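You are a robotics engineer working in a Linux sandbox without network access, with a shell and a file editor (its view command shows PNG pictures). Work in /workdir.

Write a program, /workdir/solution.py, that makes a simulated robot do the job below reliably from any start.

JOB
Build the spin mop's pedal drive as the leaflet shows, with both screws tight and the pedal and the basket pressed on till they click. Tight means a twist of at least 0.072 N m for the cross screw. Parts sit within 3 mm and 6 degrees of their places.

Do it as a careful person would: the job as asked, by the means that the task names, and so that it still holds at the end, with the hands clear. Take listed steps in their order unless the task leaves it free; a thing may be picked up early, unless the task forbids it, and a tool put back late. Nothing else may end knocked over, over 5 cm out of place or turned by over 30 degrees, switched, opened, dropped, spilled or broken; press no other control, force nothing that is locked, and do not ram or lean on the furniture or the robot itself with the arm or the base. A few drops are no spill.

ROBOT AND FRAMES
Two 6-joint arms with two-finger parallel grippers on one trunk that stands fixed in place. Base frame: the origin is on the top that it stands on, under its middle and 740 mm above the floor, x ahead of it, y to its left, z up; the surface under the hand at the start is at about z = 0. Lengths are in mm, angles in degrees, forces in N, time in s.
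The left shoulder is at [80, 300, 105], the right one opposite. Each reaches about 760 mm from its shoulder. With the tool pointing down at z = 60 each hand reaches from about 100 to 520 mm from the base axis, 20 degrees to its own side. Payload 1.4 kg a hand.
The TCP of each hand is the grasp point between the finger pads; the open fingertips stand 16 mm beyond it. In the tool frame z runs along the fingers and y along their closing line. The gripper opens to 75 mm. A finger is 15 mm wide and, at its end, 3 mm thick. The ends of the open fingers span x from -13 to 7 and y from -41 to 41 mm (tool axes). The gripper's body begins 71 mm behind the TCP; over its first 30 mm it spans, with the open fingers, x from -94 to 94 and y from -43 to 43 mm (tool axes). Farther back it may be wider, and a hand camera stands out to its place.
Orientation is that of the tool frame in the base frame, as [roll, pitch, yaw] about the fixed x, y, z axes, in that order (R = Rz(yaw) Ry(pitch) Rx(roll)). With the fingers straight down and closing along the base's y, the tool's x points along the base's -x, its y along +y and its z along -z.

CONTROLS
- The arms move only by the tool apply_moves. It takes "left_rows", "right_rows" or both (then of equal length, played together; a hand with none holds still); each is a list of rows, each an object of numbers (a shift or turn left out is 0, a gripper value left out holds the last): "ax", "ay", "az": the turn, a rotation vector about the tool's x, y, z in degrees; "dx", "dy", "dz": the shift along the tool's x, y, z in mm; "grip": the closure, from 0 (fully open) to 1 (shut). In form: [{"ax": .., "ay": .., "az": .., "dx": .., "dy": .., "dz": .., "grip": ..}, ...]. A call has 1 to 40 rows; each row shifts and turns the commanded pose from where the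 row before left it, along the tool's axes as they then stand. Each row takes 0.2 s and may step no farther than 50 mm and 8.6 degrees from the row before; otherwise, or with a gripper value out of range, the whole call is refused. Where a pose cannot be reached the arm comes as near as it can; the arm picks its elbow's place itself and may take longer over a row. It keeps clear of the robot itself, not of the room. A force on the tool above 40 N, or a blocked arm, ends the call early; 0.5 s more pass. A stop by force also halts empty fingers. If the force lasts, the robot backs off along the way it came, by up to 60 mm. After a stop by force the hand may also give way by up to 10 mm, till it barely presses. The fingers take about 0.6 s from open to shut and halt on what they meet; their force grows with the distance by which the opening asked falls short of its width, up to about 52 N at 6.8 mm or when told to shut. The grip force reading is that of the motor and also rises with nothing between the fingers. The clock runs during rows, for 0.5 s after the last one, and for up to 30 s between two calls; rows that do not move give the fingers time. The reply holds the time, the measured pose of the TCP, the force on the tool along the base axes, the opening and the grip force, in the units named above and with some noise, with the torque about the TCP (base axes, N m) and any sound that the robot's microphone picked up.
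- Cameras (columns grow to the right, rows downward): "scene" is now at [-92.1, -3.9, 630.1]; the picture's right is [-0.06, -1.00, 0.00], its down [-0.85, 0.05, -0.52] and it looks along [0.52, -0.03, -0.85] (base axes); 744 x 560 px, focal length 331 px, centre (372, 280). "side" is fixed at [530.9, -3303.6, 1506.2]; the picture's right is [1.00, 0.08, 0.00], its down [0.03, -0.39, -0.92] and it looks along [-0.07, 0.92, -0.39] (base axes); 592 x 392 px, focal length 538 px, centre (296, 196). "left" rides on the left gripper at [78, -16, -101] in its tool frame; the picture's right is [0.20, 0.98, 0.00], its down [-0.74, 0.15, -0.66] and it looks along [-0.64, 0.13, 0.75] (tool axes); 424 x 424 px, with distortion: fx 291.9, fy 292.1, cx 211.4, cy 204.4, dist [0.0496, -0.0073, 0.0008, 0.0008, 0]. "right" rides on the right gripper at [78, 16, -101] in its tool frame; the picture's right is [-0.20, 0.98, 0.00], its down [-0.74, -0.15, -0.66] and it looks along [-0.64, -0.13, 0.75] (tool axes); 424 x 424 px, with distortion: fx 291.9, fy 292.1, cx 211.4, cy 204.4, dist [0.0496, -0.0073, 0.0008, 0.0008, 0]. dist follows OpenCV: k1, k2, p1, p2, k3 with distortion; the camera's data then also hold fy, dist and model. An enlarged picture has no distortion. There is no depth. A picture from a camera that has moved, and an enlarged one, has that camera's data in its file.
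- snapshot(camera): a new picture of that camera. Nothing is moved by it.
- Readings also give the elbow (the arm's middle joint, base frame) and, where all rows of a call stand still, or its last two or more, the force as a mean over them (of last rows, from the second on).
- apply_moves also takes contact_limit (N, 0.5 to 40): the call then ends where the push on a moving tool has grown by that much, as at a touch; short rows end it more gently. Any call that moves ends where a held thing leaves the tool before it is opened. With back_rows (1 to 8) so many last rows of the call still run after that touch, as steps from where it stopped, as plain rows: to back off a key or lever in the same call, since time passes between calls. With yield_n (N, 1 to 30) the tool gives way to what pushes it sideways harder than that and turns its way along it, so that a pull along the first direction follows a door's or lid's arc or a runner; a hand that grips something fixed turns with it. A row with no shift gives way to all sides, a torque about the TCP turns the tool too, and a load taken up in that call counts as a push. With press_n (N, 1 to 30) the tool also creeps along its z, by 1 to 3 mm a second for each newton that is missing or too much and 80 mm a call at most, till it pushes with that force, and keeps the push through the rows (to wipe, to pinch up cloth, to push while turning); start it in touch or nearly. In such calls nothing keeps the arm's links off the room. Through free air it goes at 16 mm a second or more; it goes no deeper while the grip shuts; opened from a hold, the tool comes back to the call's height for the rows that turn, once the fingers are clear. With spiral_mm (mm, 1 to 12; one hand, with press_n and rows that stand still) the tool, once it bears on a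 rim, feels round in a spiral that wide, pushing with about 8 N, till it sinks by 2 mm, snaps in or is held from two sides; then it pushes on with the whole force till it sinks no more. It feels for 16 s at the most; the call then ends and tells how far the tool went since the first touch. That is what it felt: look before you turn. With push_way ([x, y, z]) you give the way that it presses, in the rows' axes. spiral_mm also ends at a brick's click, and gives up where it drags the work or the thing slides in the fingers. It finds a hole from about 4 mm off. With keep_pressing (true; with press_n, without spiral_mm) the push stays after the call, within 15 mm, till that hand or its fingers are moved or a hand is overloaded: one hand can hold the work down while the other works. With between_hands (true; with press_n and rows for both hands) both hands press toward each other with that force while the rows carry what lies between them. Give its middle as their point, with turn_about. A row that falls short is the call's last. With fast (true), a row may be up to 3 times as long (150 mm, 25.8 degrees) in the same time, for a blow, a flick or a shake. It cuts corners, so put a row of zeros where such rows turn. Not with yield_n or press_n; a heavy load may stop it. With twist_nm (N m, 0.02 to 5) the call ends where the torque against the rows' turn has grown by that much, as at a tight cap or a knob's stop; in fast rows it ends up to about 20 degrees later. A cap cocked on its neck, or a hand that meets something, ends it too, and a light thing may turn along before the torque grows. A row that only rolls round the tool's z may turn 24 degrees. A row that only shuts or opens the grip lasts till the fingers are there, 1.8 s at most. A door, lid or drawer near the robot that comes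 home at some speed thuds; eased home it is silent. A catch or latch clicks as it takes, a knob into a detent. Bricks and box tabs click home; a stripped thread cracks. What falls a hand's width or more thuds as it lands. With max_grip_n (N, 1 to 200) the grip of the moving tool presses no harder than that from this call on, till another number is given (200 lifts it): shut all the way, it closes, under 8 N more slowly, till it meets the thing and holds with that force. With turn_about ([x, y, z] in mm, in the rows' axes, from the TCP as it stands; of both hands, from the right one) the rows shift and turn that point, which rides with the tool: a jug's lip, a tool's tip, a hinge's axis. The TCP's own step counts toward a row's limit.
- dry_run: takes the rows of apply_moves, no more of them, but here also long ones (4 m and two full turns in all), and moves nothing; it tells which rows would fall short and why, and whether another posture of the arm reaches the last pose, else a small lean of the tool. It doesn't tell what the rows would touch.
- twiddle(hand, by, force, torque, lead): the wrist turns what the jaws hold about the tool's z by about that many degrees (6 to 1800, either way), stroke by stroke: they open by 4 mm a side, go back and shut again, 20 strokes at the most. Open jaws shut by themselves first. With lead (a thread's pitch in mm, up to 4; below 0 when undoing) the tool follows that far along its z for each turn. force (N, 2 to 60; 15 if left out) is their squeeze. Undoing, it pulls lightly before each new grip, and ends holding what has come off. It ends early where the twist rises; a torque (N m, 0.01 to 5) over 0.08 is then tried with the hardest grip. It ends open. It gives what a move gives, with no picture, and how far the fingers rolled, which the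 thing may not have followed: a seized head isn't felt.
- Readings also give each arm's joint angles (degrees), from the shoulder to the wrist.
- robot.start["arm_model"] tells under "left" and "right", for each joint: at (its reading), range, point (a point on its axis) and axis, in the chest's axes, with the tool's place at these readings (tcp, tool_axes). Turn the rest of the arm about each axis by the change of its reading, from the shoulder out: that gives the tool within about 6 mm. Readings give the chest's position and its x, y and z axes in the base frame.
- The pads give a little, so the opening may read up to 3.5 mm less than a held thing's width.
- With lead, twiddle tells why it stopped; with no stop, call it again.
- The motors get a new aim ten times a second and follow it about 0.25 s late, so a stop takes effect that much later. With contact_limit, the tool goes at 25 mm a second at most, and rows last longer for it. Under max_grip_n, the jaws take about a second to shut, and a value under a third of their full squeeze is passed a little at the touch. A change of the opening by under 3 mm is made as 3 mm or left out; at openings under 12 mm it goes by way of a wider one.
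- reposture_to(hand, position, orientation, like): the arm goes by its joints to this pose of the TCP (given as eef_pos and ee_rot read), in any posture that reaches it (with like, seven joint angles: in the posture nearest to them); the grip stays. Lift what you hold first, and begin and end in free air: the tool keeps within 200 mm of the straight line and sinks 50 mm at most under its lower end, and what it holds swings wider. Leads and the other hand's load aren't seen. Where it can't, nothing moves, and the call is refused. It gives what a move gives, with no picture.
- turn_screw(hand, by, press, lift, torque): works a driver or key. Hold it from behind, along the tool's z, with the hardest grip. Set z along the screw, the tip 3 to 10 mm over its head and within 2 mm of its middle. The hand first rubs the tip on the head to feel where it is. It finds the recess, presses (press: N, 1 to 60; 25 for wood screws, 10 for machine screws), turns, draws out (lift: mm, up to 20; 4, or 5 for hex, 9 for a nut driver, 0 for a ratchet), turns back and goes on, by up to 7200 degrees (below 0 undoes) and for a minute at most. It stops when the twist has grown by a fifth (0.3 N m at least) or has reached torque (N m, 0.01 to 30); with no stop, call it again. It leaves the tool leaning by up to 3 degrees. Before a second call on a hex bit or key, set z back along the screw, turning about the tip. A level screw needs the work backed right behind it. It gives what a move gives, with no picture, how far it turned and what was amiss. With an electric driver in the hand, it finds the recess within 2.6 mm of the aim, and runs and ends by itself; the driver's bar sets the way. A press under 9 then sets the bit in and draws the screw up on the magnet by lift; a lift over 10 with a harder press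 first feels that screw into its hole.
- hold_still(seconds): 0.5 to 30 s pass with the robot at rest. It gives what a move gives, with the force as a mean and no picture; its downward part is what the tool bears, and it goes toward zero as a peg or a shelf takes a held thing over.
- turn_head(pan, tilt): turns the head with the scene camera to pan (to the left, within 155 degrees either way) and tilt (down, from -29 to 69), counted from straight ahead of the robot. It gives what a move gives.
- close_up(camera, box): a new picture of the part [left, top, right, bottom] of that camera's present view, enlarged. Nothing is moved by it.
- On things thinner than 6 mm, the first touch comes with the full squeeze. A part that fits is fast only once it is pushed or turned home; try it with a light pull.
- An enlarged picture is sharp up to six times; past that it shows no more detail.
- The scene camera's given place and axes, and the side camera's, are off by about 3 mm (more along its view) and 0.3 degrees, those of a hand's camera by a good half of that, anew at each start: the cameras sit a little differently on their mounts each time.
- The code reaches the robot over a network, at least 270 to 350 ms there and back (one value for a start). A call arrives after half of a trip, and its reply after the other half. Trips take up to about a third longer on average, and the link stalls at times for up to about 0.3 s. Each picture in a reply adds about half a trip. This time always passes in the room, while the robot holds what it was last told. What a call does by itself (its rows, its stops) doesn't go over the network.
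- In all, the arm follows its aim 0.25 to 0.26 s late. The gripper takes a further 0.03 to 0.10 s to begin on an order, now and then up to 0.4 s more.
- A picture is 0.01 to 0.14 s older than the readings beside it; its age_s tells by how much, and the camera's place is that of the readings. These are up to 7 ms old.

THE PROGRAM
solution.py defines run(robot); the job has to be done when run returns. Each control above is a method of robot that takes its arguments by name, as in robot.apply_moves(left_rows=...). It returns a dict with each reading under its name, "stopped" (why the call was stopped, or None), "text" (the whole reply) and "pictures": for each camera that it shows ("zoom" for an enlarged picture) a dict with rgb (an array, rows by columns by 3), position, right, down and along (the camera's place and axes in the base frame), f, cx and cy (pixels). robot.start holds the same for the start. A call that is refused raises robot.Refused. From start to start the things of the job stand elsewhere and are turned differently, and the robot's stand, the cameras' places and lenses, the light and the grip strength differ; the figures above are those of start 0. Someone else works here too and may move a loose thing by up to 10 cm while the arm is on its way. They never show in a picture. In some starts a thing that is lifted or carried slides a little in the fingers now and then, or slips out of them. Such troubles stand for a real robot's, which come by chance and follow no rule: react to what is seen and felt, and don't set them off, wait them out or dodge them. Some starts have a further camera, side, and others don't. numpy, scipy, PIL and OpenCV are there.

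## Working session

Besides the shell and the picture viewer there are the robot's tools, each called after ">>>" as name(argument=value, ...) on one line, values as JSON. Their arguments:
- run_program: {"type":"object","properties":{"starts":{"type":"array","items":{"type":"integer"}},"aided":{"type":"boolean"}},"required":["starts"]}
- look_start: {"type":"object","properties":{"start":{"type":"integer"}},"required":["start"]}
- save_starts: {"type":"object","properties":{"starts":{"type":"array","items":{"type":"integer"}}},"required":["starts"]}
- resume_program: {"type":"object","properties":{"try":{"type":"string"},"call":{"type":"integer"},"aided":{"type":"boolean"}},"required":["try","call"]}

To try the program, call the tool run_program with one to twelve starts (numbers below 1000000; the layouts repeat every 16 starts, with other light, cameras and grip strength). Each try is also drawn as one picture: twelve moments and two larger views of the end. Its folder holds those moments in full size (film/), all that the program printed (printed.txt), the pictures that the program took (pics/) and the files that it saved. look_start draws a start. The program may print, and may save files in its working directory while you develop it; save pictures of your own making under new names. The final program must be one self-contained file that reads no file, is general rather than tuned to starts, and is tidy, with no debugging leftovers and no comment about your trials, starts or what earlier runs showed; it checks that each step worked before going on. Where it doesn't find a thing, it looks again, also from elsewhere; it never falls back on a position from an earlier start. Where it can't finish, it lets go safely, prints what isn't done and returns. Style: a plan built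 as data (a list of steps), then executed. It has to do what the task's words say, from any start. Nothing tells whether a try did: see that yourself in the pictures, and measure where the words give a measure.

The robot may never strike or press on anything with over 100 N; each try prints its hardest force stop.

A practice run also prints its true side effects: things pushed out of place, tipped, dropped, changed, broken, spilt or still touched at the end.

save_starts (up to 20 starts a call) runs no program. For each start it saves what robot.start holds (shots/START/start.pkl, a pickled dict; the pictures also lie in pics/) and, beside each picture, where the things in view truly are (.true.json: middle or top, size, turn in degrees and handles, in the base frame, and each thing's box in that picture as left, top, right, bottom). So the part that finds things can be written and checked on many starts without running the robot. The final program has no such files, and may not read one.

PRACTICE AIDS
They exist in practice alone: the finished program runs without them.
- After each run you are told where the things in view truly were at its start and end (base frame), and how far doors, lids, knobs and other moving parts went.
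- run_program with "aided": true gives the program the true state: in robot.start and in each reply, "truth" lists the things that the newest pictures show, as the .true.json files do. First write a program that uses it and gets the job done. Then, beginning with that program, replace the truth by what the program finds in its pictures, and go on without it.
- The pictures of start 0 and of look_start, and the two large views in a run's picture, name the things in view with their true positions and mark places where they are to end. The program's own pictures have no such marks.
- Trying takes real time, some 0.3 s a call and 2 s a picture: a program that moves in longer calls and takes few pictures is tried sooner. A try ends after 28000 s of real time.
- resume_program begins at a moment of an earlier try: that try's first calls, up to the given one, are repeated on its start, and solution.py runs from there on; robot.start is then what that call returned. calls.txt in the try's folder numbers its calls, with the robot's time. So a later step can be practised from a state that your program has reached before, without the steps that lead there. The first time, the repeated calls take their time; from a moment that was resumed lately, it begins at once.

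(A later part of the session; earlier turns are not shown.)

```bash
cd /workdir && cat src/j_move.py src/k_hand.py
```

```text
# ---------------------------------------------------------------- finding ways for the arms

PAST_FINGERS = spin(radians(-17), 0)
ALL_ROUND = shift(np.array([0, 7, 0, -7, 0]), np.array([0, 0, 7, 0, -7]), -3)


class Barred(Trouble):
    """There is no way to a posture, or the robot would not take it."""


def strain(q):
    """How ill postures suit fine work; infinite where they cannot be had."""
    margin, cramped = degrees(leeway(q)), np.maximum(-q[..., 1] - 0.1, 0) * 4
    return np.where(margin > 2.5, 12 / np.maximum(margin, 1) + (q[..., 4] / 0.7) ** 2 + (q[..., 5] / 2.5) ** 2 + cramped ** 2, np.inf)


class Mover(Bench):
    """Takes the hands from place to place, clear of everything."""

    def __init__(self, robot):
        super().__init__(robot)
        self.dice, self.working = np.random.default_rng(0), "left"
        self.body = Obstacles([(KEEP_OUT, np.eye(4))], ((), ()), Clutter())

    def room(self, arm, obstacles, q, width, load=None):
        """The least room, beyond what it needs, that any part of the arm and of its load has in these postures.
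        The robot guards its own body by what the joints read, so that is heeded as well."""
        def around(frames, balls, obstacles):
            centres, radii = arm_balls(frames)
            points = np.concatenate([carry(frames[-1], balls[:, :3]), centres[..., 4:, :]], -2)
            return obstacles.room(points, np.r_[balls[:, 3] + balls[:, 4], radii[4:] + 12], obstacles is not self.body).min(-1)

        balls = gripper_balls(arm.hand, width)
        rooms = [around(chain(foot_of(arm.hand), q), balls[-21:], self.body)] + [150 * norm(q - posture, axis=-1) - 25 for posture in arm.banned]
        if load:
            balls = np.r_[balls, np.pad(carry(load.place, load.kind.hull), ((0, 0), (0, 2)))]
        return np.min(rooms + [around(self.model.frames(arm.hand, q), balls, obstacles)], axis=0)

    def margin(self, arm):
        return 12 + self.error(arm.hand) / 2

    def threaded(self, arm, postures):
        """A path through these postures, in steps that start and end gently."""
        dense = np.concatenate([np.linspace(a, b, 25)[1:] for a, b in zip(postures, postures[1:])])
        dense = gaussian_filter1d(np.r_[[postures[0]] * 4, dense, [postures[-1]] * 4], 1.0, axis=0, mode="nearest")
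        poses = self.model.frames(arm.hand, dense)[-1]
        steps = to_twist(inv(poses[:-1]) @ poses[1:])
        way = np.r_[0, np.cumsum(np.maximum(norm(steps[:, :3], axis=1) / 44, norm(steps[:, 3:], axis=1) / radians(7.5)))]
        speeds = next(v for v in (np.minimum(1, np.minimum(np.arange(n) + 1, n - np.arange(n)) / 4) for n in count(1)) if v.sum() >= way[-1])
        return np.array([np.interp(np.cumsum(speeds) / speeds.sum() * way[-1], way, joint) for joint in dense.T]).T

    def way_to(self, arm, goal, width):
        """A low path to a posture that keeps a margin, which shrinks near its ends; None if every path is blocked.
        If none of the usual paths will do, the best of them is bent at random for as long as that helps."""
        obstacles, margin, unsafe = self.obstacles(arm, planned=False), self.margin(arm), 1e4
        ends = np.array([arm.q, goal])
        end_room = self.room(arm, obstacles, ends, width, arm.load)
        end_places = self.model.frames(arm.hand, ends)[-1][:, :3, 3]

        def judged(vias):
            vias = np.clip(vias, LOWEST + 0.03, HIGHEST - 0.03)
            path = self.threaded(arm, [ends[0], *vias, ends[1]])
            dense = np.r_[path, (path + np.r_[[arm.q], path[:-1]]) / 2]
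            away = norm(self.model.frames(arm.hand, dense)[-1][:, None, :3, 3] - end_places, axis=2)
            room = self.room(arm, obstacles, dense, width, arm.load)
            lack = np.maximum(np.minimum(margin, (end_room + 0.15 * away - 1).min(1)) - room, 0)
            safe = arm.can_follow(path) and (room > np.minimum(margin / 3, (end_room + 0.03 * away - 3).min(1))).all()
            return norm(lack) + unsafe * (not safe), path, vias

        lifts = [ends - radians([0, angle, 0, -angle / 3, 0, 0]) for angle in (0, 7, 14, 24)]
        tucks = [lifts[2] + share * (FOLDED - lifts[2]) * [0, 1, 1, 1, 1, 0] for share in (0.35, 0.7, 1)]
        usual = lifts[1:] + [[lifts[2][0], *vias, lifts[2][1]] for vias in tucks] + tucks
        best = judged(lifts[0])
        for k in range(600):
            if best[0] == 0 or best[0] < unsafe and k > 120:
                break
            bend = self.dice.normal(0, self.dice.uniform(0.02, 0.3), 6) * (self.dice.random((len(best[2]), 1)) < 0.6)
            best = min(best, judged(usual[k] if k < len(usual) else best[2] + bend), key=lambda way: way[0])
        return best[1] if best[0] < unsafe else None

    def allowed_way(self, arm, goal, width, beyond=()):
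        """A free path to a posture, which the robot agrees to take, as it does the postures beyond it."""
        for _ in range(5):
            path = self.way_to(arm, goal, width)
            if path is None:
                break
            some = path[::-(len(path) // (40 - len(beyond)) + 1)][::-1]
            k = arm.first_refused(np.array([*some, *beyond]))
            if k is None:
                return path
            arm.banned.append([*some, *beyond][k])
            say('BARRED', arm.hand, k, len(some), degrees(arm.banned[-1]).round())
            if k >= len(some) or norm(some[k] - goal) < 0.15:
                break
        raise Barred(f"the {arm.hand} hand has no free way")

    def travel(self, arm, goal, width=None, then=None):
        """Takes the arm to a posture, after the other one has made way, provided that the tool can then go on through these poses."""
        if leeway(goal) < 0:
            raise Trouble(f"the {arm.hand} hand cannot reach that far")
        other = self.other(arm)
        if other.station is None and np.abs(other.q - FOLDED)[:4].max() > 0.2:
            self.park(other)
        if not arm.load:
            arm.refresh()
        beyond = () if then is None else [q for q in arm.joints_for(then) if leeway(q) > 0.02]
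        path = self.allowed_way(arm, goal, max(arm.width, width or 0), beyond)
        self.working = arm.hand
        arm.follow(path, None if arm.load else width)

    def park(self, arm, swing=0.0):
        goal = FOLDED + [swing, 0, 0, 0, 0, 0]
        if swing and self.room(arm, self.obstacles(arm, planned=False), goal, arm.width, arm.load) < 10:
            raise Trouble(f"the {arm.hand} arm cannot be swung aside")
        if np.abs(arm.q - goal).max() > 0.03:
            arm.follow(self.allowed_way(arm, goal, arm.width))

    def vantage(self, arm, point, distances, novelty=0.0, slants=(12, 62)):
        """A posture from which the hand's camera looks at the point, so many degrees off the vertical;
        'novelty' favours those that differ from earlier ones."""
        n = 12000
        heading, slant, roll = (radians(self.dice.uniform(*span, n)) for span in ((0, 360), slants, (70, 290)))
        looks, far = turn(2, heading) @ turn(0, pi + slant) @ turn(2, roll), self.dice.uniform(*distances, n)
        tools = pose(looks, point) @ shift(z=-far) @ PAST_FINGERS @ inv(self.model.mount(arm.hand))
        q, obstacles = arm.joints_for(tools), self.obstacles(arm)
        earlier = np.array([s.q for s in self.model.sightings if s.camera == arm.hand] or [arm.q])[-12:]
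        fresh = norm((q[:, None] - earlier) * [1, 1.5, 1.5, 1.5, 1.5, 0.7], axis=2).min(1)
        costs = strain(q) - novelty * np.fmin(fresh, 1.8) + far / 100 + 15 * np.maximum(lean_of(tools @ pose(DOWN)) - radians(35), 0)
        hidden = []
        for some in np.array_split(q[np.argsort(costs)[:np.isfinite(costs).sum()]], 20):
            for posture in some[self.room(arm, obstacles, some, arm.width, arm.load) > self.margin(arm)] if len(some) else ():
                ray = np.linspace(point, self.model.camera(arm.hand, posture)[:3, 3], 20)[5:]
                if obstacles.room(ray, 0).min() > 3:
                    return posture
                hidden.append(posture)
        if not hidden:
            raise Trouble(f"the {arm.hand} hand finds no place to look from")
        return hidden[0]

    def acquaint(self, arm):
        """Calibrates an arm by looking at the larger things from several postures."""
        foot = self.model.foot(arm.hand)[:3, 3]
        marks = [thing for thing in self.known() if not thing.parent and thing.kind.shape.flaw < 0.2 and thing.kind.shape.radius > 25]
        large = sorted((thing for thing in marks if thing.name in ("housing", "cover")), key=lambda thing: norm(thing.middle - foot))
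        large = [thing for thing in large if norm(thing.middle - foot) < 560] or large[:1]
        for k, target in enumerate((8 * large)[:8]):
            if self.error(arm.hand) < 8:
                break
            self.travel(arm, self.vantage(arm, target.middle, (210, 300), novelty=4.0 * (k > 0)), 30)
            self.find_mount(arm)
            view = self.picture(arm.hand)
            if self.sight(arm.hand, target, self.error(arm.hand), view):
                for thing in marks:
                    if thing is not target and norm(view.project(thing.middle) - view.centre) < 0.36 * view.size[0]:
                        self.sight(arm.hand, thing, 12, view)
        if self.error(arm.hand) > 8:
            raise Trouble(f"the {arm.hand} hand's camera does not make out the housing")

    def views(self):
        """Ever more views of the table: from the head with the arms swung aside, and then from the hands."""
        for swing in (0, -65, 50):
            for arm in self.arms.values():
                with suppress(Trouble):
                    self.park(arm, radians(swing) * SIDES[arm.hand])
            yield self.overview()
        for (far, bearing), arm in product(((190, 75), (260, 35), (420, 25), (420, -10), (230, -20), (400, -40), (200, -70)), self.arms.values()):
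            with suppress(Trouble):
                self.acquaint(arm)
                point = carry(foot_of(arm.hand) @ spin(radians(bearing) * SIDES[arm.hand]), far * X)
                self.travel(arm, self.vantage(arm, point, (280, 340)), 0)
                yield self.picture(arm.hand)

    def take_stock(self, wanted, most=None):
        """Surveys the table for as long as a wanted thing is missing, in so many views at most."""
        for view in islice(self.views(), most):
            self.survey(view)
            if all(thing.root.place is not None for thing in wanted):
                return
# ---------------------------------------------------------------- choosing how to hold a thing

@dataclass
class Hold:
    """A way to move a thing: the arm, the grasp, the tool's pose in the thing's frame and the thing's pose at the end."""
    cost: float
    arm: Arm = None
    grasp: Grasp = None
    tool: np.ndarray = None
    goal: np.ndarray = None


def cheapest(holds):
    return min(holds, key=lambda hold: hold.cost, default=Hold(np.inf))


def backed_off(thing, tools, height):
    """The tool's poses, drawn back along the fingers till their tips are so high over the thing."""
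    top = carry(thing.pose, thing.kind.shape.corners)[:, 2].max()
    return tools @ shift(z=np.maximum(top + height - carry(tools, FINGERTIP)[..., 2], 0) / np.minimum(tools[..., 2, 2], -0.3))


def awkward(arm, tools, others):
    """The cost of working at these poses, from which the tool must also get to the other ones."""
    q = arm.joints_for(tools)
    return strain(q) + 0.3 * strain(arm.joints_for(others)) + 2 * lean_of(tools @ pose(DOWN)) ** 2 + np.fmax(q[..., 1] - 0.9, 0)


def goal_costs(arm, goals, grasp, which, lift):
    """The cost of letting a thing down to each goal, and of swinging it there, with each of these poses of a grasp."""
    swung = (goals[..., None, :, :] @ (spin(angle) @ grasp.poses[which]) for angle in radians(grasp.swings[::2]))
    return np.mean([awkward(arm, tools, raised(tools, lift)) for tools in swung], axis=0)


class Chooser(Mover):
    """Weighs the ways in which the hands could take a thing and set it down."""
    GAP, LET_GO, DETOUR = 5.0, 2.0, 4.0

    def crowded(self, arm, obstacles, tools, others, width):
        """The cost of having little room at these poses and on the way to the other ones."""
        ends = arm.joints_for(tools), arm.joints_for(others)
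        room = np.min([self.room(arm, obstacles, ends[0] + share * (ends[1] - ends[0]), width) for share in (0, 0.4, 1)], axis=0)
        return np.where(room > -7, np.exp(-np.maximum(room, -7) / 2.5), np.inf)

    def pick_costs(self, arm, thing, grasp):
        """The cost of each of the grasp's poses; those that are askew or near one that has failed cost more."""
        tools = thing.pose @ grasp.poses
        looks = backed_off(thing, tools, 30)
        costs = awkward(arm, tools, looks) + 4 * np.abs(grasp.poses[:, 2, 1]) + 8 * np.abs(tools[:, 2, 1])
        can = np.isfinite(costs)
        if can.any():
            costs[can] += self.crowded(arm, self.obstacles(arm, thing), tools[can], looks[can], grasp.width + 2 * self.GAP)
        for hand, tool in thing.tried:
            costs += 3 * (hand == arm.hand) * np.exp(-(norm(to_twist(inv(tool) @ tools)[:, 3:], axis=1) / 0.6) ** 2)
        return costs

    def ways(self, thing, grasps):
        """For each arm and grasp, the cost of taking the thing with each pose. A thing in a hand can only stay as it is held."""
        if not isinstance(thing.parent, Arm):
            return {(arm, grasp): self.pick_costs(arm, thing, grasp) for arm in self.arms.values() for grasp in grasps}
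        held = [replace(grasp) for grasp in grasps if grasp.width == thing.parent.grasp.width]
        for grasp in held:
            grasp.poses = inv(thing.place)[None]
        return {(thing.parent, grasp): np.zeros(1) for grasp in held}

    def best_hold(self, arm, thing, grasp, pick_costs, goals, lift):
        """The arm's cheapest way to take the thing and to let it down by 'lift' mm to one of the goals."""
        can, best = np.flatnonzero(np.isfinite(pick_costs)), Hold(np.inf)
        costs = pick_costs[can] + goal_costs(arm, goals, grasp, can, lift)
        order = np.argsort(costs, axis=None)[:min(np.isfinite(costs).sum(), 1500)]
        obstacles = self.obstacles(arm, thing)
        for first in range(0, len(order), 100):
            i, j = np.unravel_index(order[first:first + 100], costs.shape)
            if costs[i[0], j[0]] > best.cost:
                break
            tools = goals[i] @ spin(radians(grasp.swings))[:, None] @ grasp.poses[can[j]]
            total = costs[i, j] + self.crowded(arm, obstacles, tools, raised(tools, lift), grasp.width + 2 * self.LET_GO).max(0)
            k = np.argmin(total)
            if total[k] < best.cost:
                best = Hold(total[k], arm, grasp, grasp.poses[can[j[k]]], goals[i[k]])
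        return best

    def choose_hold(self, thing, goals, lift, grasp):
        return cheapest(self.best_hold(arm, thing, way, costs, goals, lift) for (arm, way), costs in self.ways(thing, [grasp]).items())

    def room_at(self, thing, spots, *but):
        """The room that the thing would have around it if it lay at these poses."""
        cell, corner = 5.0, np.array([-100.0, -700.0])
        grid = np.dstack([np.dstack(np.indices((180, 280))) * cell + corner, np.full((180, 280), 20.0)])
        rooms = self.obstacles(self.arms["left"], thing, *but).room(grid, 0, over_table=False)
        i, j = np.moveaxis(((carry(spots, thing.kind.footprint)[..., :2] - corner) / cell).round().clip(0, [179, 279]).astype(int), -1, 0)
        return rooms[i, j].min(-1)

    def free_spots(self, thing, turns):
        """Poses in which the thing could lie on the table clear of all else, and the room that it would have there."""
        lying = pose(at=-carry(thing.kind.lie, thing.kind.shape.centre) * [1, 1, 0]) @ thing.kind.lie
        x, y = (axis.ravel() for axis in np.mgrid[140:480:20, -440:441:20])
        spots = (shift(x, y)[:, None] @ spin(np.linspace(0, 2 * pi, turns, endpoint=False)) @ lying).reshape(-1, 4, 4)
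        room = self.room_at(thing, spots)
        return spots[room > 22], room[room > 22]

    def choose_relay(self, thing, goals, lift, last):
        """The best hold for laying the thing down on the table somewhere, from where the grasp 'last' takes it to a goal."""
        spots, room = self.free_spots(thing, 4 if last.yaws is ANY_WAY else 18)
        some = self.dice.permutation(len(spots))[:1200]
        spots, room, start = spots[some], room[some], (thing.place, thing.parent, thing.spot)
        picks = self.ways(thing, thing.kind.grasps)

        def costs_at_spots(arm, grasp, before):
            few = np.argsort(before)[:24]
            tools = spots[:, None] @ grasp.poses[few]
            return (awkward(arm, tools, raised(tools, 40)) + before[few]).min(1)

        costs = np.min([costs_at_spots(*way, before) for way, before in picks.items()], axis=0) + np.exp(2 - room / 15)
        costs += np.min([costs_at_spots(arm, last, goal_costs(arm, goals, last, ..., lift).min(0)) for arm in self.arms.values()], axis=0)
        holds, tried, thing.tried = [], thing.tried, []
        for spot in spots[np.argsort(costs)[:min(20, np.isfinite(costs).sum())]]:
            holds.append(cheapest(self.best_hold(arm, thing, grasp, before, spot[None], 40) for (arm, grasp), before in picks.items()))
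            thing.put(spot)
            holds[-1].cost += self.choose_hold(thing, goals, lift, last).cost + self.DETOUR
            thing.place, thing.parent, thing.spot = start
        thing.tried = tried
        return cheapest(holds)
```

```bash
cd /workdir && cat src/l_hand.py src/o_work.py src/y_plan.py src/z_run.py; cat dev/hook.py; cat dev/sub.py
```

```text
# ---------------------------------------------------------------- taking and setting down

class Lost(Trouble):
    """A thing is not where it was thought to be."""

    def __init__(self, thing):
        super().__init__(f"the {thing.name} is not where it was seen")
        self.thing = thing


class Missing(Trouble):
    """A thing was not found in any view."""


class Handler(Chooser):
    """Picks things up and brings them somewhere."""
    IN_HAND, ASTRAY = doubt([1.2, 0.5, 1.0], [1.5, 3, 3]), doubt([2, 2, 2], 4)

    def in_sight(self, arm, thing, tool):
        """The share of the thing's edges that the hand's camera would have in sight with the tool at this pose."""
        lens = self.lenses[arm.hand]
        lens.pose = tool @ self.model.mount(arm.hand)
        others = [(fingers(arm.width), tool)] + ([(arm.load.kind.shape, tool @ arm.load.place)] if arm.load else [])
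        others += [(rider.kind.shape, rider.pose) for rider in self.known(thing) if rider.root is thing]
        return Edges(lens, thing.kind.shape, thing.pose, others, 100).share

    def peephole(self, arm, thing, tool):
        """A posture near this pose of the tool from which the camera sees the thing past the load."""
        angles = np.arange(12) * pi / 6
        tools = np.concatenate([[tool]] + [shift(far * cos(angles), far * sin(angles), 4) @ tool for far in (40, 80, 120, 160)])
        q = arm.joints_for(tools)
        if self.in_sight(arm, thing, tool) > 0.25:
            return q[0]
        can = np.flatnonzero(np.isfinite(strain(q)))
        can = can[self.room(arm, self.obstacles(arm), q[can], arm.width, arm.load) > 6] if len(can) else can
        return q[max(can, default=0, key=lambda k: min(self.in_sight(arm, thing, tools[k]), 0.4) - norm(tools[k] - tool) / 1000)]

    def see(self, arm, thing, reach):
        """Looks at a thing on the table, unless the fingers or their load hide it."""
        if self.in_sight(arm, thing, arm.pose) > 0.2 and not any(self.sight(arm.hand, thing, far) for far in (reach, 2 * reach + 6)):
            raise Lost(thing)

    def see_spring(self, view):
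        """Finds how the spring lies on its rest, and how its coil is turned."""
        spring, rest = self.things["spring"], self.things["rest"]
        others, rolls = self.hiding(view, spring, spring.middle), radians(np.arange(0, 360, 24))
        starts = rest.pose @ shift(x=np.array([-1, 1])[:, None], z=SPRING_ON_REST) @ spin(rolls, 1)
        found = max((fit(view, spring_shape(), T, doubt([0.6, 0.2, 0.2], [0.5, 8, 1]), 0.6, others, rest.pose[:3, :3])
                     for T in starts.reshape(-1, 4, 4)), key=lambda f: f.merit)
        place = inv(rest.pose) @ found.pose
        say('spring', found.merit, place[:3, 3], degrees(np.arctan2(place[0, 2], place[2, 2])))
        if found.merit < 0.4:
            raise Lost(spring)
        spring.kind.shape, spring.place = spring_shape(np.arctan2(place[0, 2], place[2, 2])), shift(np.clip(place[0, 3], -1, 1), 0, SPRING_ON_REST)

    def see_before_pick(self, arm, thing, reach):
        self.see(arm, thing.root, reach)
        if thing.parent:
            view = self.picture(arm.hand, thing.middle, thing.kind.shape.radius + 6)
            if thing.parent.name == "rest":
                self.see_spring(view)
            elif not self.sight_rider(view, thing, [thing.pose], 3, self.ASTRAY):
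                raise Lost(thing)

    def see_load(self, arm):
        """Finds how the load sits in the fingers."""
        thing = arm.load
        for reach, spread in ((3, self.IN_HAND), (10, 4 * self.IN_HAND)):
            view = self.picture(arm.hand, thing.middle, thing.kind.shape.radius + reach + 3)
            if arm.grips and self.sight_rider(view, thing, [thing.pose], reach, spread):
                return
        arm.check_grip()

    def reach_for(self, thing, hold):
        """Brings the open fingers around the thing. Fingertips that are to be near the table feel their way down to it."""
        arm, grasp = hold.arm, hold.grasp
        pinch, width = carry(inv(hold.tool), grasp.centre), grasp.width + 2 * self.GAP
        self.acquaint(arm)
        thing.tried.append((arm.hand, thing.pose @ hold.tool))
        if (thing.pose @ hold.tool)[2, 0] < -0.45:
            self.travel(arm, self.vantage(arm, thing.middle, (170, 220)), width)
            self.see_before_pick(arm, thing, 12)
        self.travel(arm, arm.joints_for(backed_off(thing, thing.pose @ hold.tool, 30)), width, ALL_ROUND @ thing.pose @ hold.tool)
        self.see_before_pick(arm, thing, 12)
        arm.hover(thing.pose @ hold.tool, 14)
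        self.see_before_pick(arm, thing, 4)
        target = thing.pose @ hold.tool
        arm.settle(target, pinch, within=0.6)
        short = arm.sink(raised(target, -6), pinch, 1.0) - 6 if isinstance(grasp, HeadGrasp) else arm.sink(target, pinch)
        arm.relax()
        say('pick short', short, 'miss', carry(inv(target) @ arm.pose, pinch) - pinch)

    def seize(self, thing, hold):
        arm, grasp = hold.arm, hold.grasp
        self.reach_for(thing, hold)
        if thing.home is None:
            thing.home = thing.kind.resting(thing.pose)
        arm.grasp = grasp
        arm.set_fingers(0, grasp.force)
        say('closed', arm.width)
        if not arm.grips:
            self.withdraw(arm, thing, self.GAP)
            raise Trouble(f"the fingers missed the {thing.name}")
        held = inv(arm.pose) @ thing.pose
        twist = to_twist(held @ hold.tool)[3:] * [0, 1, 0]
        arm.load = thing
        thing.put(pose(at=carry(held, grasp.centre) * [1, 0, 1]) @ from_twist(np.r_[0, 0, 0, twist])
                  @ pose(at=-carry(inv(hold.tool), grasp.centre)) @ inv(hold.tool), arm)

    def pick(self, thing, hold):
        if hold.arm.load is not thing:
            self.seize(thing, hold)
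            hold.arm.line(raised(hold.arm.pose, 25), 8)
            self.see_load(hold.arm)

    def withdraw(self, arm, thing, gap):
        arm.relax()
        arm.set_fingers(arm.grasp.width + 2 * gap)
        arm.rise(12)
        arm.line(backed_off(thing, arm.pose, 25), 6)

    def let_go(self, arm, parent):
        thing, arm.load = arm.load, None
        thing.put(inv(parent.pose) @ thing.pose if parent else thing.kind.resting(thing.pose), parent)
        self.withdraw(arm, thing, self.LET_GO)

    def lay_down(self, arm, place):
        thing = arm.load
        self.travel(arm, arm.joints_for(raised(place, 40) @ inv(thing.place)), then=ALL_ROUND @ place @ inv(thing.place))
        self.see_load(arm)
        arm.hover(place @ inv(thing.place), 9)
        arm.sink(raised(place, -4) @ inv(thing.place), np.zeros(3), 1.0)
        self.let_go(arm, None)
        thing.tried.clear()
        self.see(arm, thing, 8)

    def put_aside(self, arm):
        """Lays the load on the handiest free place of the table."""
        thing = arm.load
        spots, room = self.free_spots(thing, 18)
        tools = spots @ inv(thing.place)
        costs = awkward(arm, tools, raised(tools, 40)) + np.exp(2 - room / 15) + norm(spots[:, :3, 3] - thing.middle, axis=1) / 300
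        few = np.argsort(costs)[:min(200, np.isfinite(costs).sum())]
        if not len(few):
            raise Trouble(f"there is no room to lay the {thing.name} down")
        costs = costs[few] + self.crowded(arm, self.obstacles(arm), tools[few], raised(tools[few], 40), arm.width + 2 * self.LET_GO)
        tried = list(thing.tried)
        self.lay_down(arm, spots[few[np.argmin(costs)]])
        thing.tried = tried

    def stand_up(self, thing):
        """Sets a toppled thing down so nearly upright that it rights itself."""
        upward = Rotation.from_rotvec(unit(np.cross(thing.pose[:3, 2], UP)) * (lean_of(thing.pose) - radians(22))).as_matrix()
        spots = self.dice.permutation(self.free_spots(thing, 12)[0])[:800]
        grasp = replace(thing.kind.grasps[0], depth=6.3, tilts=(50, -50, 57, -57, 64, -64, 70, -70))
        hold = self.choose_hold(thing, spots @ pose(upward @ thing.pose[:3, :3], 6 * UP), 40, grasp)
        say('stand up', hold.cost)
        if hold.arm is None:
            raise Trouble(f"no hand can stand the {thing.name} up")
        self.pick(thing, hold)
        self.lay_down(hold.arm, hold.goal)

    def fetch(self, thing, goals, lift, grasp):
        """Takes the thing in a hand so that it can get to one of the goals, by way of the table if need be."""
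        if thing.askew and lean_of(thing.pose @ inv(thing.kind.lie)) > radians(60):
            self.stand_up(thing)
        relays = 0
        for _ in range(20):
            hold = self.choose_hold(thing, goals, lift, grasp)
            relay = self.choose_relay(thing, goals, lift, grasp) if hold.cost > thing.kind.patience and relays < 2 else Hold(np.inf)
            say(thing.name, 'direct', hold.cost, 'relay', relay.cost)
            if hold.arm is None and relay.cost == np.inf:
                break
            with suppress(Barred):
                self.pick(thing, cheapest([hold, relay]))
                if hold.cost <= relay.cost:
                    return hold
                self.lay_down(relay.arm, relay.goal)
                relays += 1
        raise Trouble(f"no hand can bring the {thing.name} to its place")
# ---------------------------------------------------------------- working through the plan

class Worker(Fitter):
    """Does each step till it has worked, and sorts things out between the attempts."""
    ATTEMPTS = 8

    def find(self, things):
        """Makes sure that it is known where the things are."""
        if any(thing.root.place is None for thing in things):
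            self.take_stock(things)
        for thing in things:
            if thing.root.place is None:
                raise Missing(f"the {thing.root.name} is nowhere to be seen")

    def recover(self, step, trouble):
        """Lifts the hands clear after a mishap, and gives up what is no longer known."""
        reply, host = self.robot.hold_still(seconds=0.5), self.things[step.host]
        for arm in self.arms.values():
            arm.read(reply)
            arm.refresh()
            arm.station = None
            if arm.load and (arm.load.fast or not arm.grips):
                thing, arm.load = arm.load, None
                if step.entry and thing.name == step.part and host.root.place is not None and norm(self.offset(step)[:2]) < 15:
                    thing.put(self.seat(step), host)
                else:
                    thing.put(None)
            with suppress(Trouble, self.robot.Refused):
                if arm.grasp and arm.grips and not arm.load:
                    arm.set_fingers(arm.grasp.width + 2 * self.LET_GO)
                if min(arm.pose[2, 3], arm.load.pose[2, 3] if arm.load else np.inf) < 85:
                    arm.line(raised(arm.pose, 40), 5, free=False)
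        if isinstance(trouble, Lost):
            thing = trouble.thing
            place, parent = thing.place, thing.parent
            thing.put(None)
            if parent:
                self.take_stock([thing], 3)
                if thing.place is None:
                    thing.put(place, parent)

    def perform(self, step):
        stuck = 0
        for attempt in range(self.ATTEMPTS):
            try:
                self.find([self.things[name] for name in (step.part, step.host, step.mate) if name])
                if attempt and step.check and step.check(self, step):
                    return
                if stuck == 2:
                    stuck = -1
                    self.slide_work(step)
                step.action(self, step)
                if step.check and not step.check(self, step):
                    raise Trouble(f"the {step.part} is not seen in its place")
                return
            except Missing:
                raise
            except Exception as trouble:
                print(f"Trying to {step.text}: {trouble}.")
                say('TROUBLE', trouble, '' if isinstance(trouble, Trouble) else _tb.format_exc())
                stuck += not isinstance(trouble, Lost)
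                self.recover(step, trouble)
        raise Trouble(f"{self.ATTEMPTS} attempts have failed")

    def get_ready(self):
        """Finds the things and calibrates both arms on them."""
        self.take_stock([self.things[step.part] for step in self.plan])
        for arm in self.arms.values():
            with suppress(Trouble):
                self.acquaint(arm)

    def wind_up(self):
        """Empties the hands, sees the screwdriver back in its place and folds the arms up."""
        back = next(step for step in self.plan if step.action is Fitter.put_back)
        for arm, _ in product(self.arms.values(), range(3)):
            with suppress(Exception):
                if arm.load and arm.load.name != back.part:
                    self.put_aside(arm)
        with suppress(Exception):
            if self.things[back.part].place is None or not self.is_back(back):
                self.perform(back)
        for arm in 2 * [self.arms[self.working], self.other(self.arms[self.working])]:
            with suppress(Exception):
                if arm.load:
                    self.put_aside(arm)
                self.park(arm)
def screw_steps():
    screws = [(f"screw {k + 1}", post) for k, post in enumerate(POSTS)]
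    return [
        *(Step(f"stand {screw} in its hole", Builder.stand_screw, Builder.is_seated, screw, "cover",
               (*post, SCREW_HOME + SCREW_RUN), turns=36, entry=9.2, lift=34) for screw, post in screws),
        *(Step(f"run {screw} down", Fitter.run_down, Fitter.is_down, screw, "cover",
               (*post, SCREW_HOME + SCREW_RUN), turns=36, lift=30, grasp=twirling(90)) for screw, post in screws),
        *(Step(f"tighten {screw}", Fitter.tighten, None, "screwdriver", "cover",
               (*post, COVER_TOP + 1.5), turns=36, lift=30, mate=screw) for screw, post in screws),
        Step("put the screwdriver back", Fitter.put_back, Fitter.is_back, "screwdriver"),
    ]


PLAN = [
    Step("set the housing down within easy reach", Builder.draw_near, None, "housing"),
    Step("lay the toothed bar in its channel", Builder.lay_bar, Builder.is_seated, "bar",
         seat=(CHANNEL_X, -42, 4.7), entry=7.5, lift=33, play=(2.5, 6, 3)),
    Step("lay the spring behind the bar", Builder.lay_spring, Builder.is_seated, "spring",
         seat=(-52.5, 28, 10.7), turns=2, entry=8, lift=35, mate="bar", play=(2.5, 4, 3.5)),
    Step("put the yellow gear on the middle pin", Builder.mount_gear, Builder.is_seated, "yellow gear",
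         seat=(PINS["yellow gear"], AXLE_Y, 4.8), turns=24, entry=27, lift=48),
    Step("put the red spindle on the end pin", Builder.mount_gear, Builder.is_seated, "spindle",
         seat=(PINS["spindle"], AXLE_Y, 4.8), turns=12, entry=22, lift=48, mate="yellow gear"),
    Step("put the white gear on the first pin", Builder.mount_gear, Builder.is_seated, "white gear",
         seat=(PINS["white gear"], AXLE_Y, 4.8), turns=28, entry=27, lift=48, mate="yellow gear"),
    Step("put the cover on", Builder.close_cover, Builder.is_closed, "cover", seat=(0, 0, COVER_SEAT), entry=33, lift=72),
    *screw_steps(),
    Step("press the pedal on till it clicks", Builder.press_on, Builder.is_fast, "pedal",
         seat=(-50.1, -86, 14.25), turns=2, entry=9, lift=36, mate="bar"),
    Step("press the basket on till it clicks", Builder.press_on, Builder.is_fast, "basket",
         seat=(PINS["spindle"], AXLE_Y, 50.8), turns=4, entry=18, lift=38, mate="spindle"),
]
def run(robot):
    worker, left = Worker(robot, PLAN), list(PLAN)
    try:
        worker.get_ready()
        while left:
            worker.perform(left[0])
            print(f"Done: {left.pop(0).text}.")
    except Exception as trouble:
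        print(f"Giving up: {trouble}.\nNot done: {'; '.join(step.text for step in left)}.")
    finally:
        worker.wind_up()
# ---------------------------------------------------------------- DEV HOOK
import pickle as _pk, time as _time, base64 as _b64, zlib as _zl, traceback as _tb
np.set_printoptions(precision=2, suppress=True, linewidth=200)
class _Dev:
    n = 0; t = 0; fits = []; calls = []; states = {}; log = None; truth = []; pics = {}; reads = {}; last = None; cap = 1e9; wall = 1e9; t0 = _time.time()
class _Cap(BaseException): pass
def say(*a):
    if _Dev.log is None: _Dev.log = open('log.txt', 'w')
    print(f'[{_Dev.n} {_Dev.t:.0f}s]', *a, file=_Dev.log, flush=True)
class _Spy:
    def __init__(s, robot): s._r, s.start, s.Refused = robot, robot.start, robot.Refused
    def __getattr__(s, name):
        def call(**k):
            if _Dev.t > _Dev.cap or _time.time() - _Dev.t0 > 60 * _Dev.wall: raise _Cap()
            if len(_Dev.pics) > 20: _save()
            r = getattr(s._r, name)(**k); _Dev.n += 1; _Dev.t = r.get('t', _Dev.t)
            if name == 'dry_run':
                if 'every row' not in r['text']: say('  dry', r['text'][:200])
            elif name != 'close_up':
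                _Dev.calls.append((_Dev.n, name, {a: b for a, b in k.items() if 'rows' not in a}, {a: b for a, b in r.items() if a not in ('pictures', 'truth')}))
                odd = {a: b for a, b in r.items() if b and a not in ('t', 'text', 'pictures', 'truth', 'stops so far') and not a.startswith(('left_', 'right_', 'chest', 'head')) and 'allow a turn' not in a}
                if odd: say('  reply', name, odd)
            else:
                r['pictures']['zoom']['n'] = _Dev.n; _Dev.pics[_Dev.n] = cv2.imencode('.jpg', r['pictures']['zoom']['rgb'], [cv2.IMWRITE_JPEG_QUALITY, 93, cv2.IMWRITE_JPEG_SAMPLING_FACTOR, cv2.IMWRITE_JPEG_SAMPLING_FACTOR_444])[1]
                if 'truth' in r: _Dev.truth.append((_Dev.n, r['truth'])); _Dev.last = r['truth']
                _Dev.reads[_Dev.n] = dict({a: b for a, b in r.items() if a not in ('pictures', 'truth')}, cam={a: b for a, b in r['pictures']['zoom'].items() if a != 'rgb'})
            return r
        return call
_view_init = View.__init__
def _vi(self, picture, *a, **k):
    _view_init(self, picture, *a, **k); self.n = picture.get('n', -1)
View.__init__ = _vi
_fitted = Bench.fitted
def _f(self, view, thing, starts, reach, spread, *a, **k):
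    f = _fitted(self, view, thing, starts, reach, spread, *a, **k)
    if view.size[0] < 800:
        arm = self.arms.get(view.camera)
        _Dev.fits.append(dict(n=view.n, name=thing.name, cam=view.camera, f=view.f, centre=view.centre, pose=view.pose, white=view.white, covers=[c.astype(np.float32) for c in view.covers],
            starts=np.array(starts), reach=reach, spread=spread, found=f.pose, merit=(f.outline, f.edges, f.share), held=isinstance(thing.parent, Arm),
            axes=thing.parent.pose[:3, :3] if thing.parent else np.eye(3), others=[(t.name, t.pose) for t in self.known(thing)], hand=arm and (arm.width, arm.pose)))
        c = thing.kind.shape.centre; d = carry(f.pose, c) - carry(starts[0], c); r = degrees(Rotation.from_matrix(f.pose[:3, :3] @ starts[0][:3, :3].T).as_rotvec())
        if isinstance(thing.parent, Arm): d, r = d @ thing.parent.pose[:3, :3], r @ thing.parent.pose[:3, :3]
        if view.camera != 'scene' or f.merit > .55: say(f'  fit {view.camera} {thing.name}{" (held)" if isinstance(thing.parent, Arm) else ""} {f.outline:.2f}/{f.edges:.2f} sh{f.share:.2f} d', d.round(1), 'r', r.round(1))
    return f
Bench.fitted = _f
_send = Arm.send
def _s(self, aims, *a, **k):
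    ok = _send(self, aims, *a, **k); _Dev.calls and _Dev.calls[-1][2].update(hand=self.hand, aim=aims[-1], q=self.q, rows=len(aims), tool=self.pose); return ok
Arm.send = _s
def _dump(b, label):
    try: _dump0(b, label)
    except Exception: say('DUMP FAILED', _tb.format_exc())
def _dump0(b, label):
    key = lambda p: None if p is None else ('arm', p.hand) if isinstance(p, Arm) else ('thing', p.name)
    plain = lambda o, *skip: {k: v for k, v in vars(o).items() if k not in skip}
    _Dev.states[label] = _pk.dumps(dict(n=_Dev.n, model=plain(b.model, 'sightings'), sightings=[vars(s) for s in b.model.sightings], clutter=np.packbits(b.clutter.taken),
        arms={h: dict(plain(a, 'robot', 'model', 'load', 'reply', 'grasp', 'pressed'), load=a.load and a.load.name, grasp=a.grasp and (a.grasp.width,a.grasp.centre,a.grasp.force)) for h, a in b.arms.items()},
        things={k: dict(plain(t, 'kind', 'parent'), parent=key(t.parent), lie=t.kind.lie) for k, t in b.things.items()},
        lenses={k: dict(f=v.f, cx=v.centre[0] + .5, cy=v.centre[1] + .5, size=v.size, white=v.white) for k, v in b.lenses.items()},
        rest=plain(b, 'robot', 'model', 'clutter', 'arms', 'things', 'lenses', 'plan', 'body')))
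    say('=== STATE', label, 'wall', round((_time.time() - _Dev.t0) / 60, 1))
def _restore(cls, robot, blob):
    S = _pk.loads(blob); b = cls.__new__(cls); b.robot = robot; _Dev.n = S['n']
    b.model = Calibration.__new__(Calibration); vars(b.model).update(S['model']); b.model.sightings = [Sighting(**s) for s in S['sightings']]
    b.clutter = Clutter(); b.clutter.taken = np.unpackbits(S['clutter'])[:b.clutter.taken.size].reshape(Clutter.SIZE) > 0
    b.clutter.apart = cv2.distanceTransform((~b.clutter.taken).astype(np.uint8), cv2.DIST_L2, 5).clip(0, 250) * Clutter.CELL
    b.lenses = {k: View(dict(v, rgb=np.zeros((*v['size'][::-1], 3), np.uint8)), np.eye(4), v['white']) for k, v in S['lenses'].items()}
    table = kinds(); b.things = {k: Thing(k, table[k.rstrip(' 12')]) for k in S['things']}; b.arms = {}
    for h, a in S['arms'].items():
        arm = b.arms[h] = Arm(robot, h, b.model); vars(arm).update(a); arm.load = b.things.get(a['load']); arm.grasp = a.get('grasp') and Grasp((a['grasp']+(None,))[1], 0, a['grasp'][0], ())
    for k, t in S['things'].items():
        vars(b.things[k]).update(t); b.things[k].kind.lie = t.get('lie', b.things[k].kind.lie); p = t['parent']; b.things[k].parent = p and (b.arms if p[0] == 'arm' else b.things)[p[1]]
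    vars(b).update(S['rest']); b.plan = PLAN; b.body = Obstacles([(KEEP_OUT, np.eye(4))], ((), ()), Clutter()); return b
def _save():
    _pk.dump(dict(fits=_Dev.fits, calls=_Dev.calls, states=_Dev.states, truth=_Dev.truth, pics=_Dev.pics, reads=_Dev.reads), open('log.pkl', 'ab'))
    for k in ('fits', 'calls', 'states', 'truth', 'pics', 'reads'): getattr(_Dev, k).clear()
def _guard(f):
    def run(robot):
        t0 = _time.process_time()
        try: f(_Spy(robot))
        except _Cap: say('TIME CAP'); print('TIME CAP')
        except Exception: say(_tb.format_exc()); print(_tb.format_exc().strip().split(chr(10))[-1])
        say('cpu', _time.process_time() - t0, 'rss', __import__('resource').getrusage(0).ru_maxrss >> 10); _save()
    return run
def sub(p,*pairs):
    p='/workdir/'+(p if '/' in p else 'src/'+p); s=open(p).read()
    for a,b in zip(pairs[::2],pairs[1::2]):
        assert a in s,(p,a); s=s.replace(a,b)
    open(p,'w').write(s)

def between(p,a,b,new):
    p='/workdir/'+(p if '/' in p else 'src/'+p); s=open(p).read(); i=s.index(a); j=s.index(b,i) if b else len(s); open(p,'w').write(s[:i]+new+s[j:])
```

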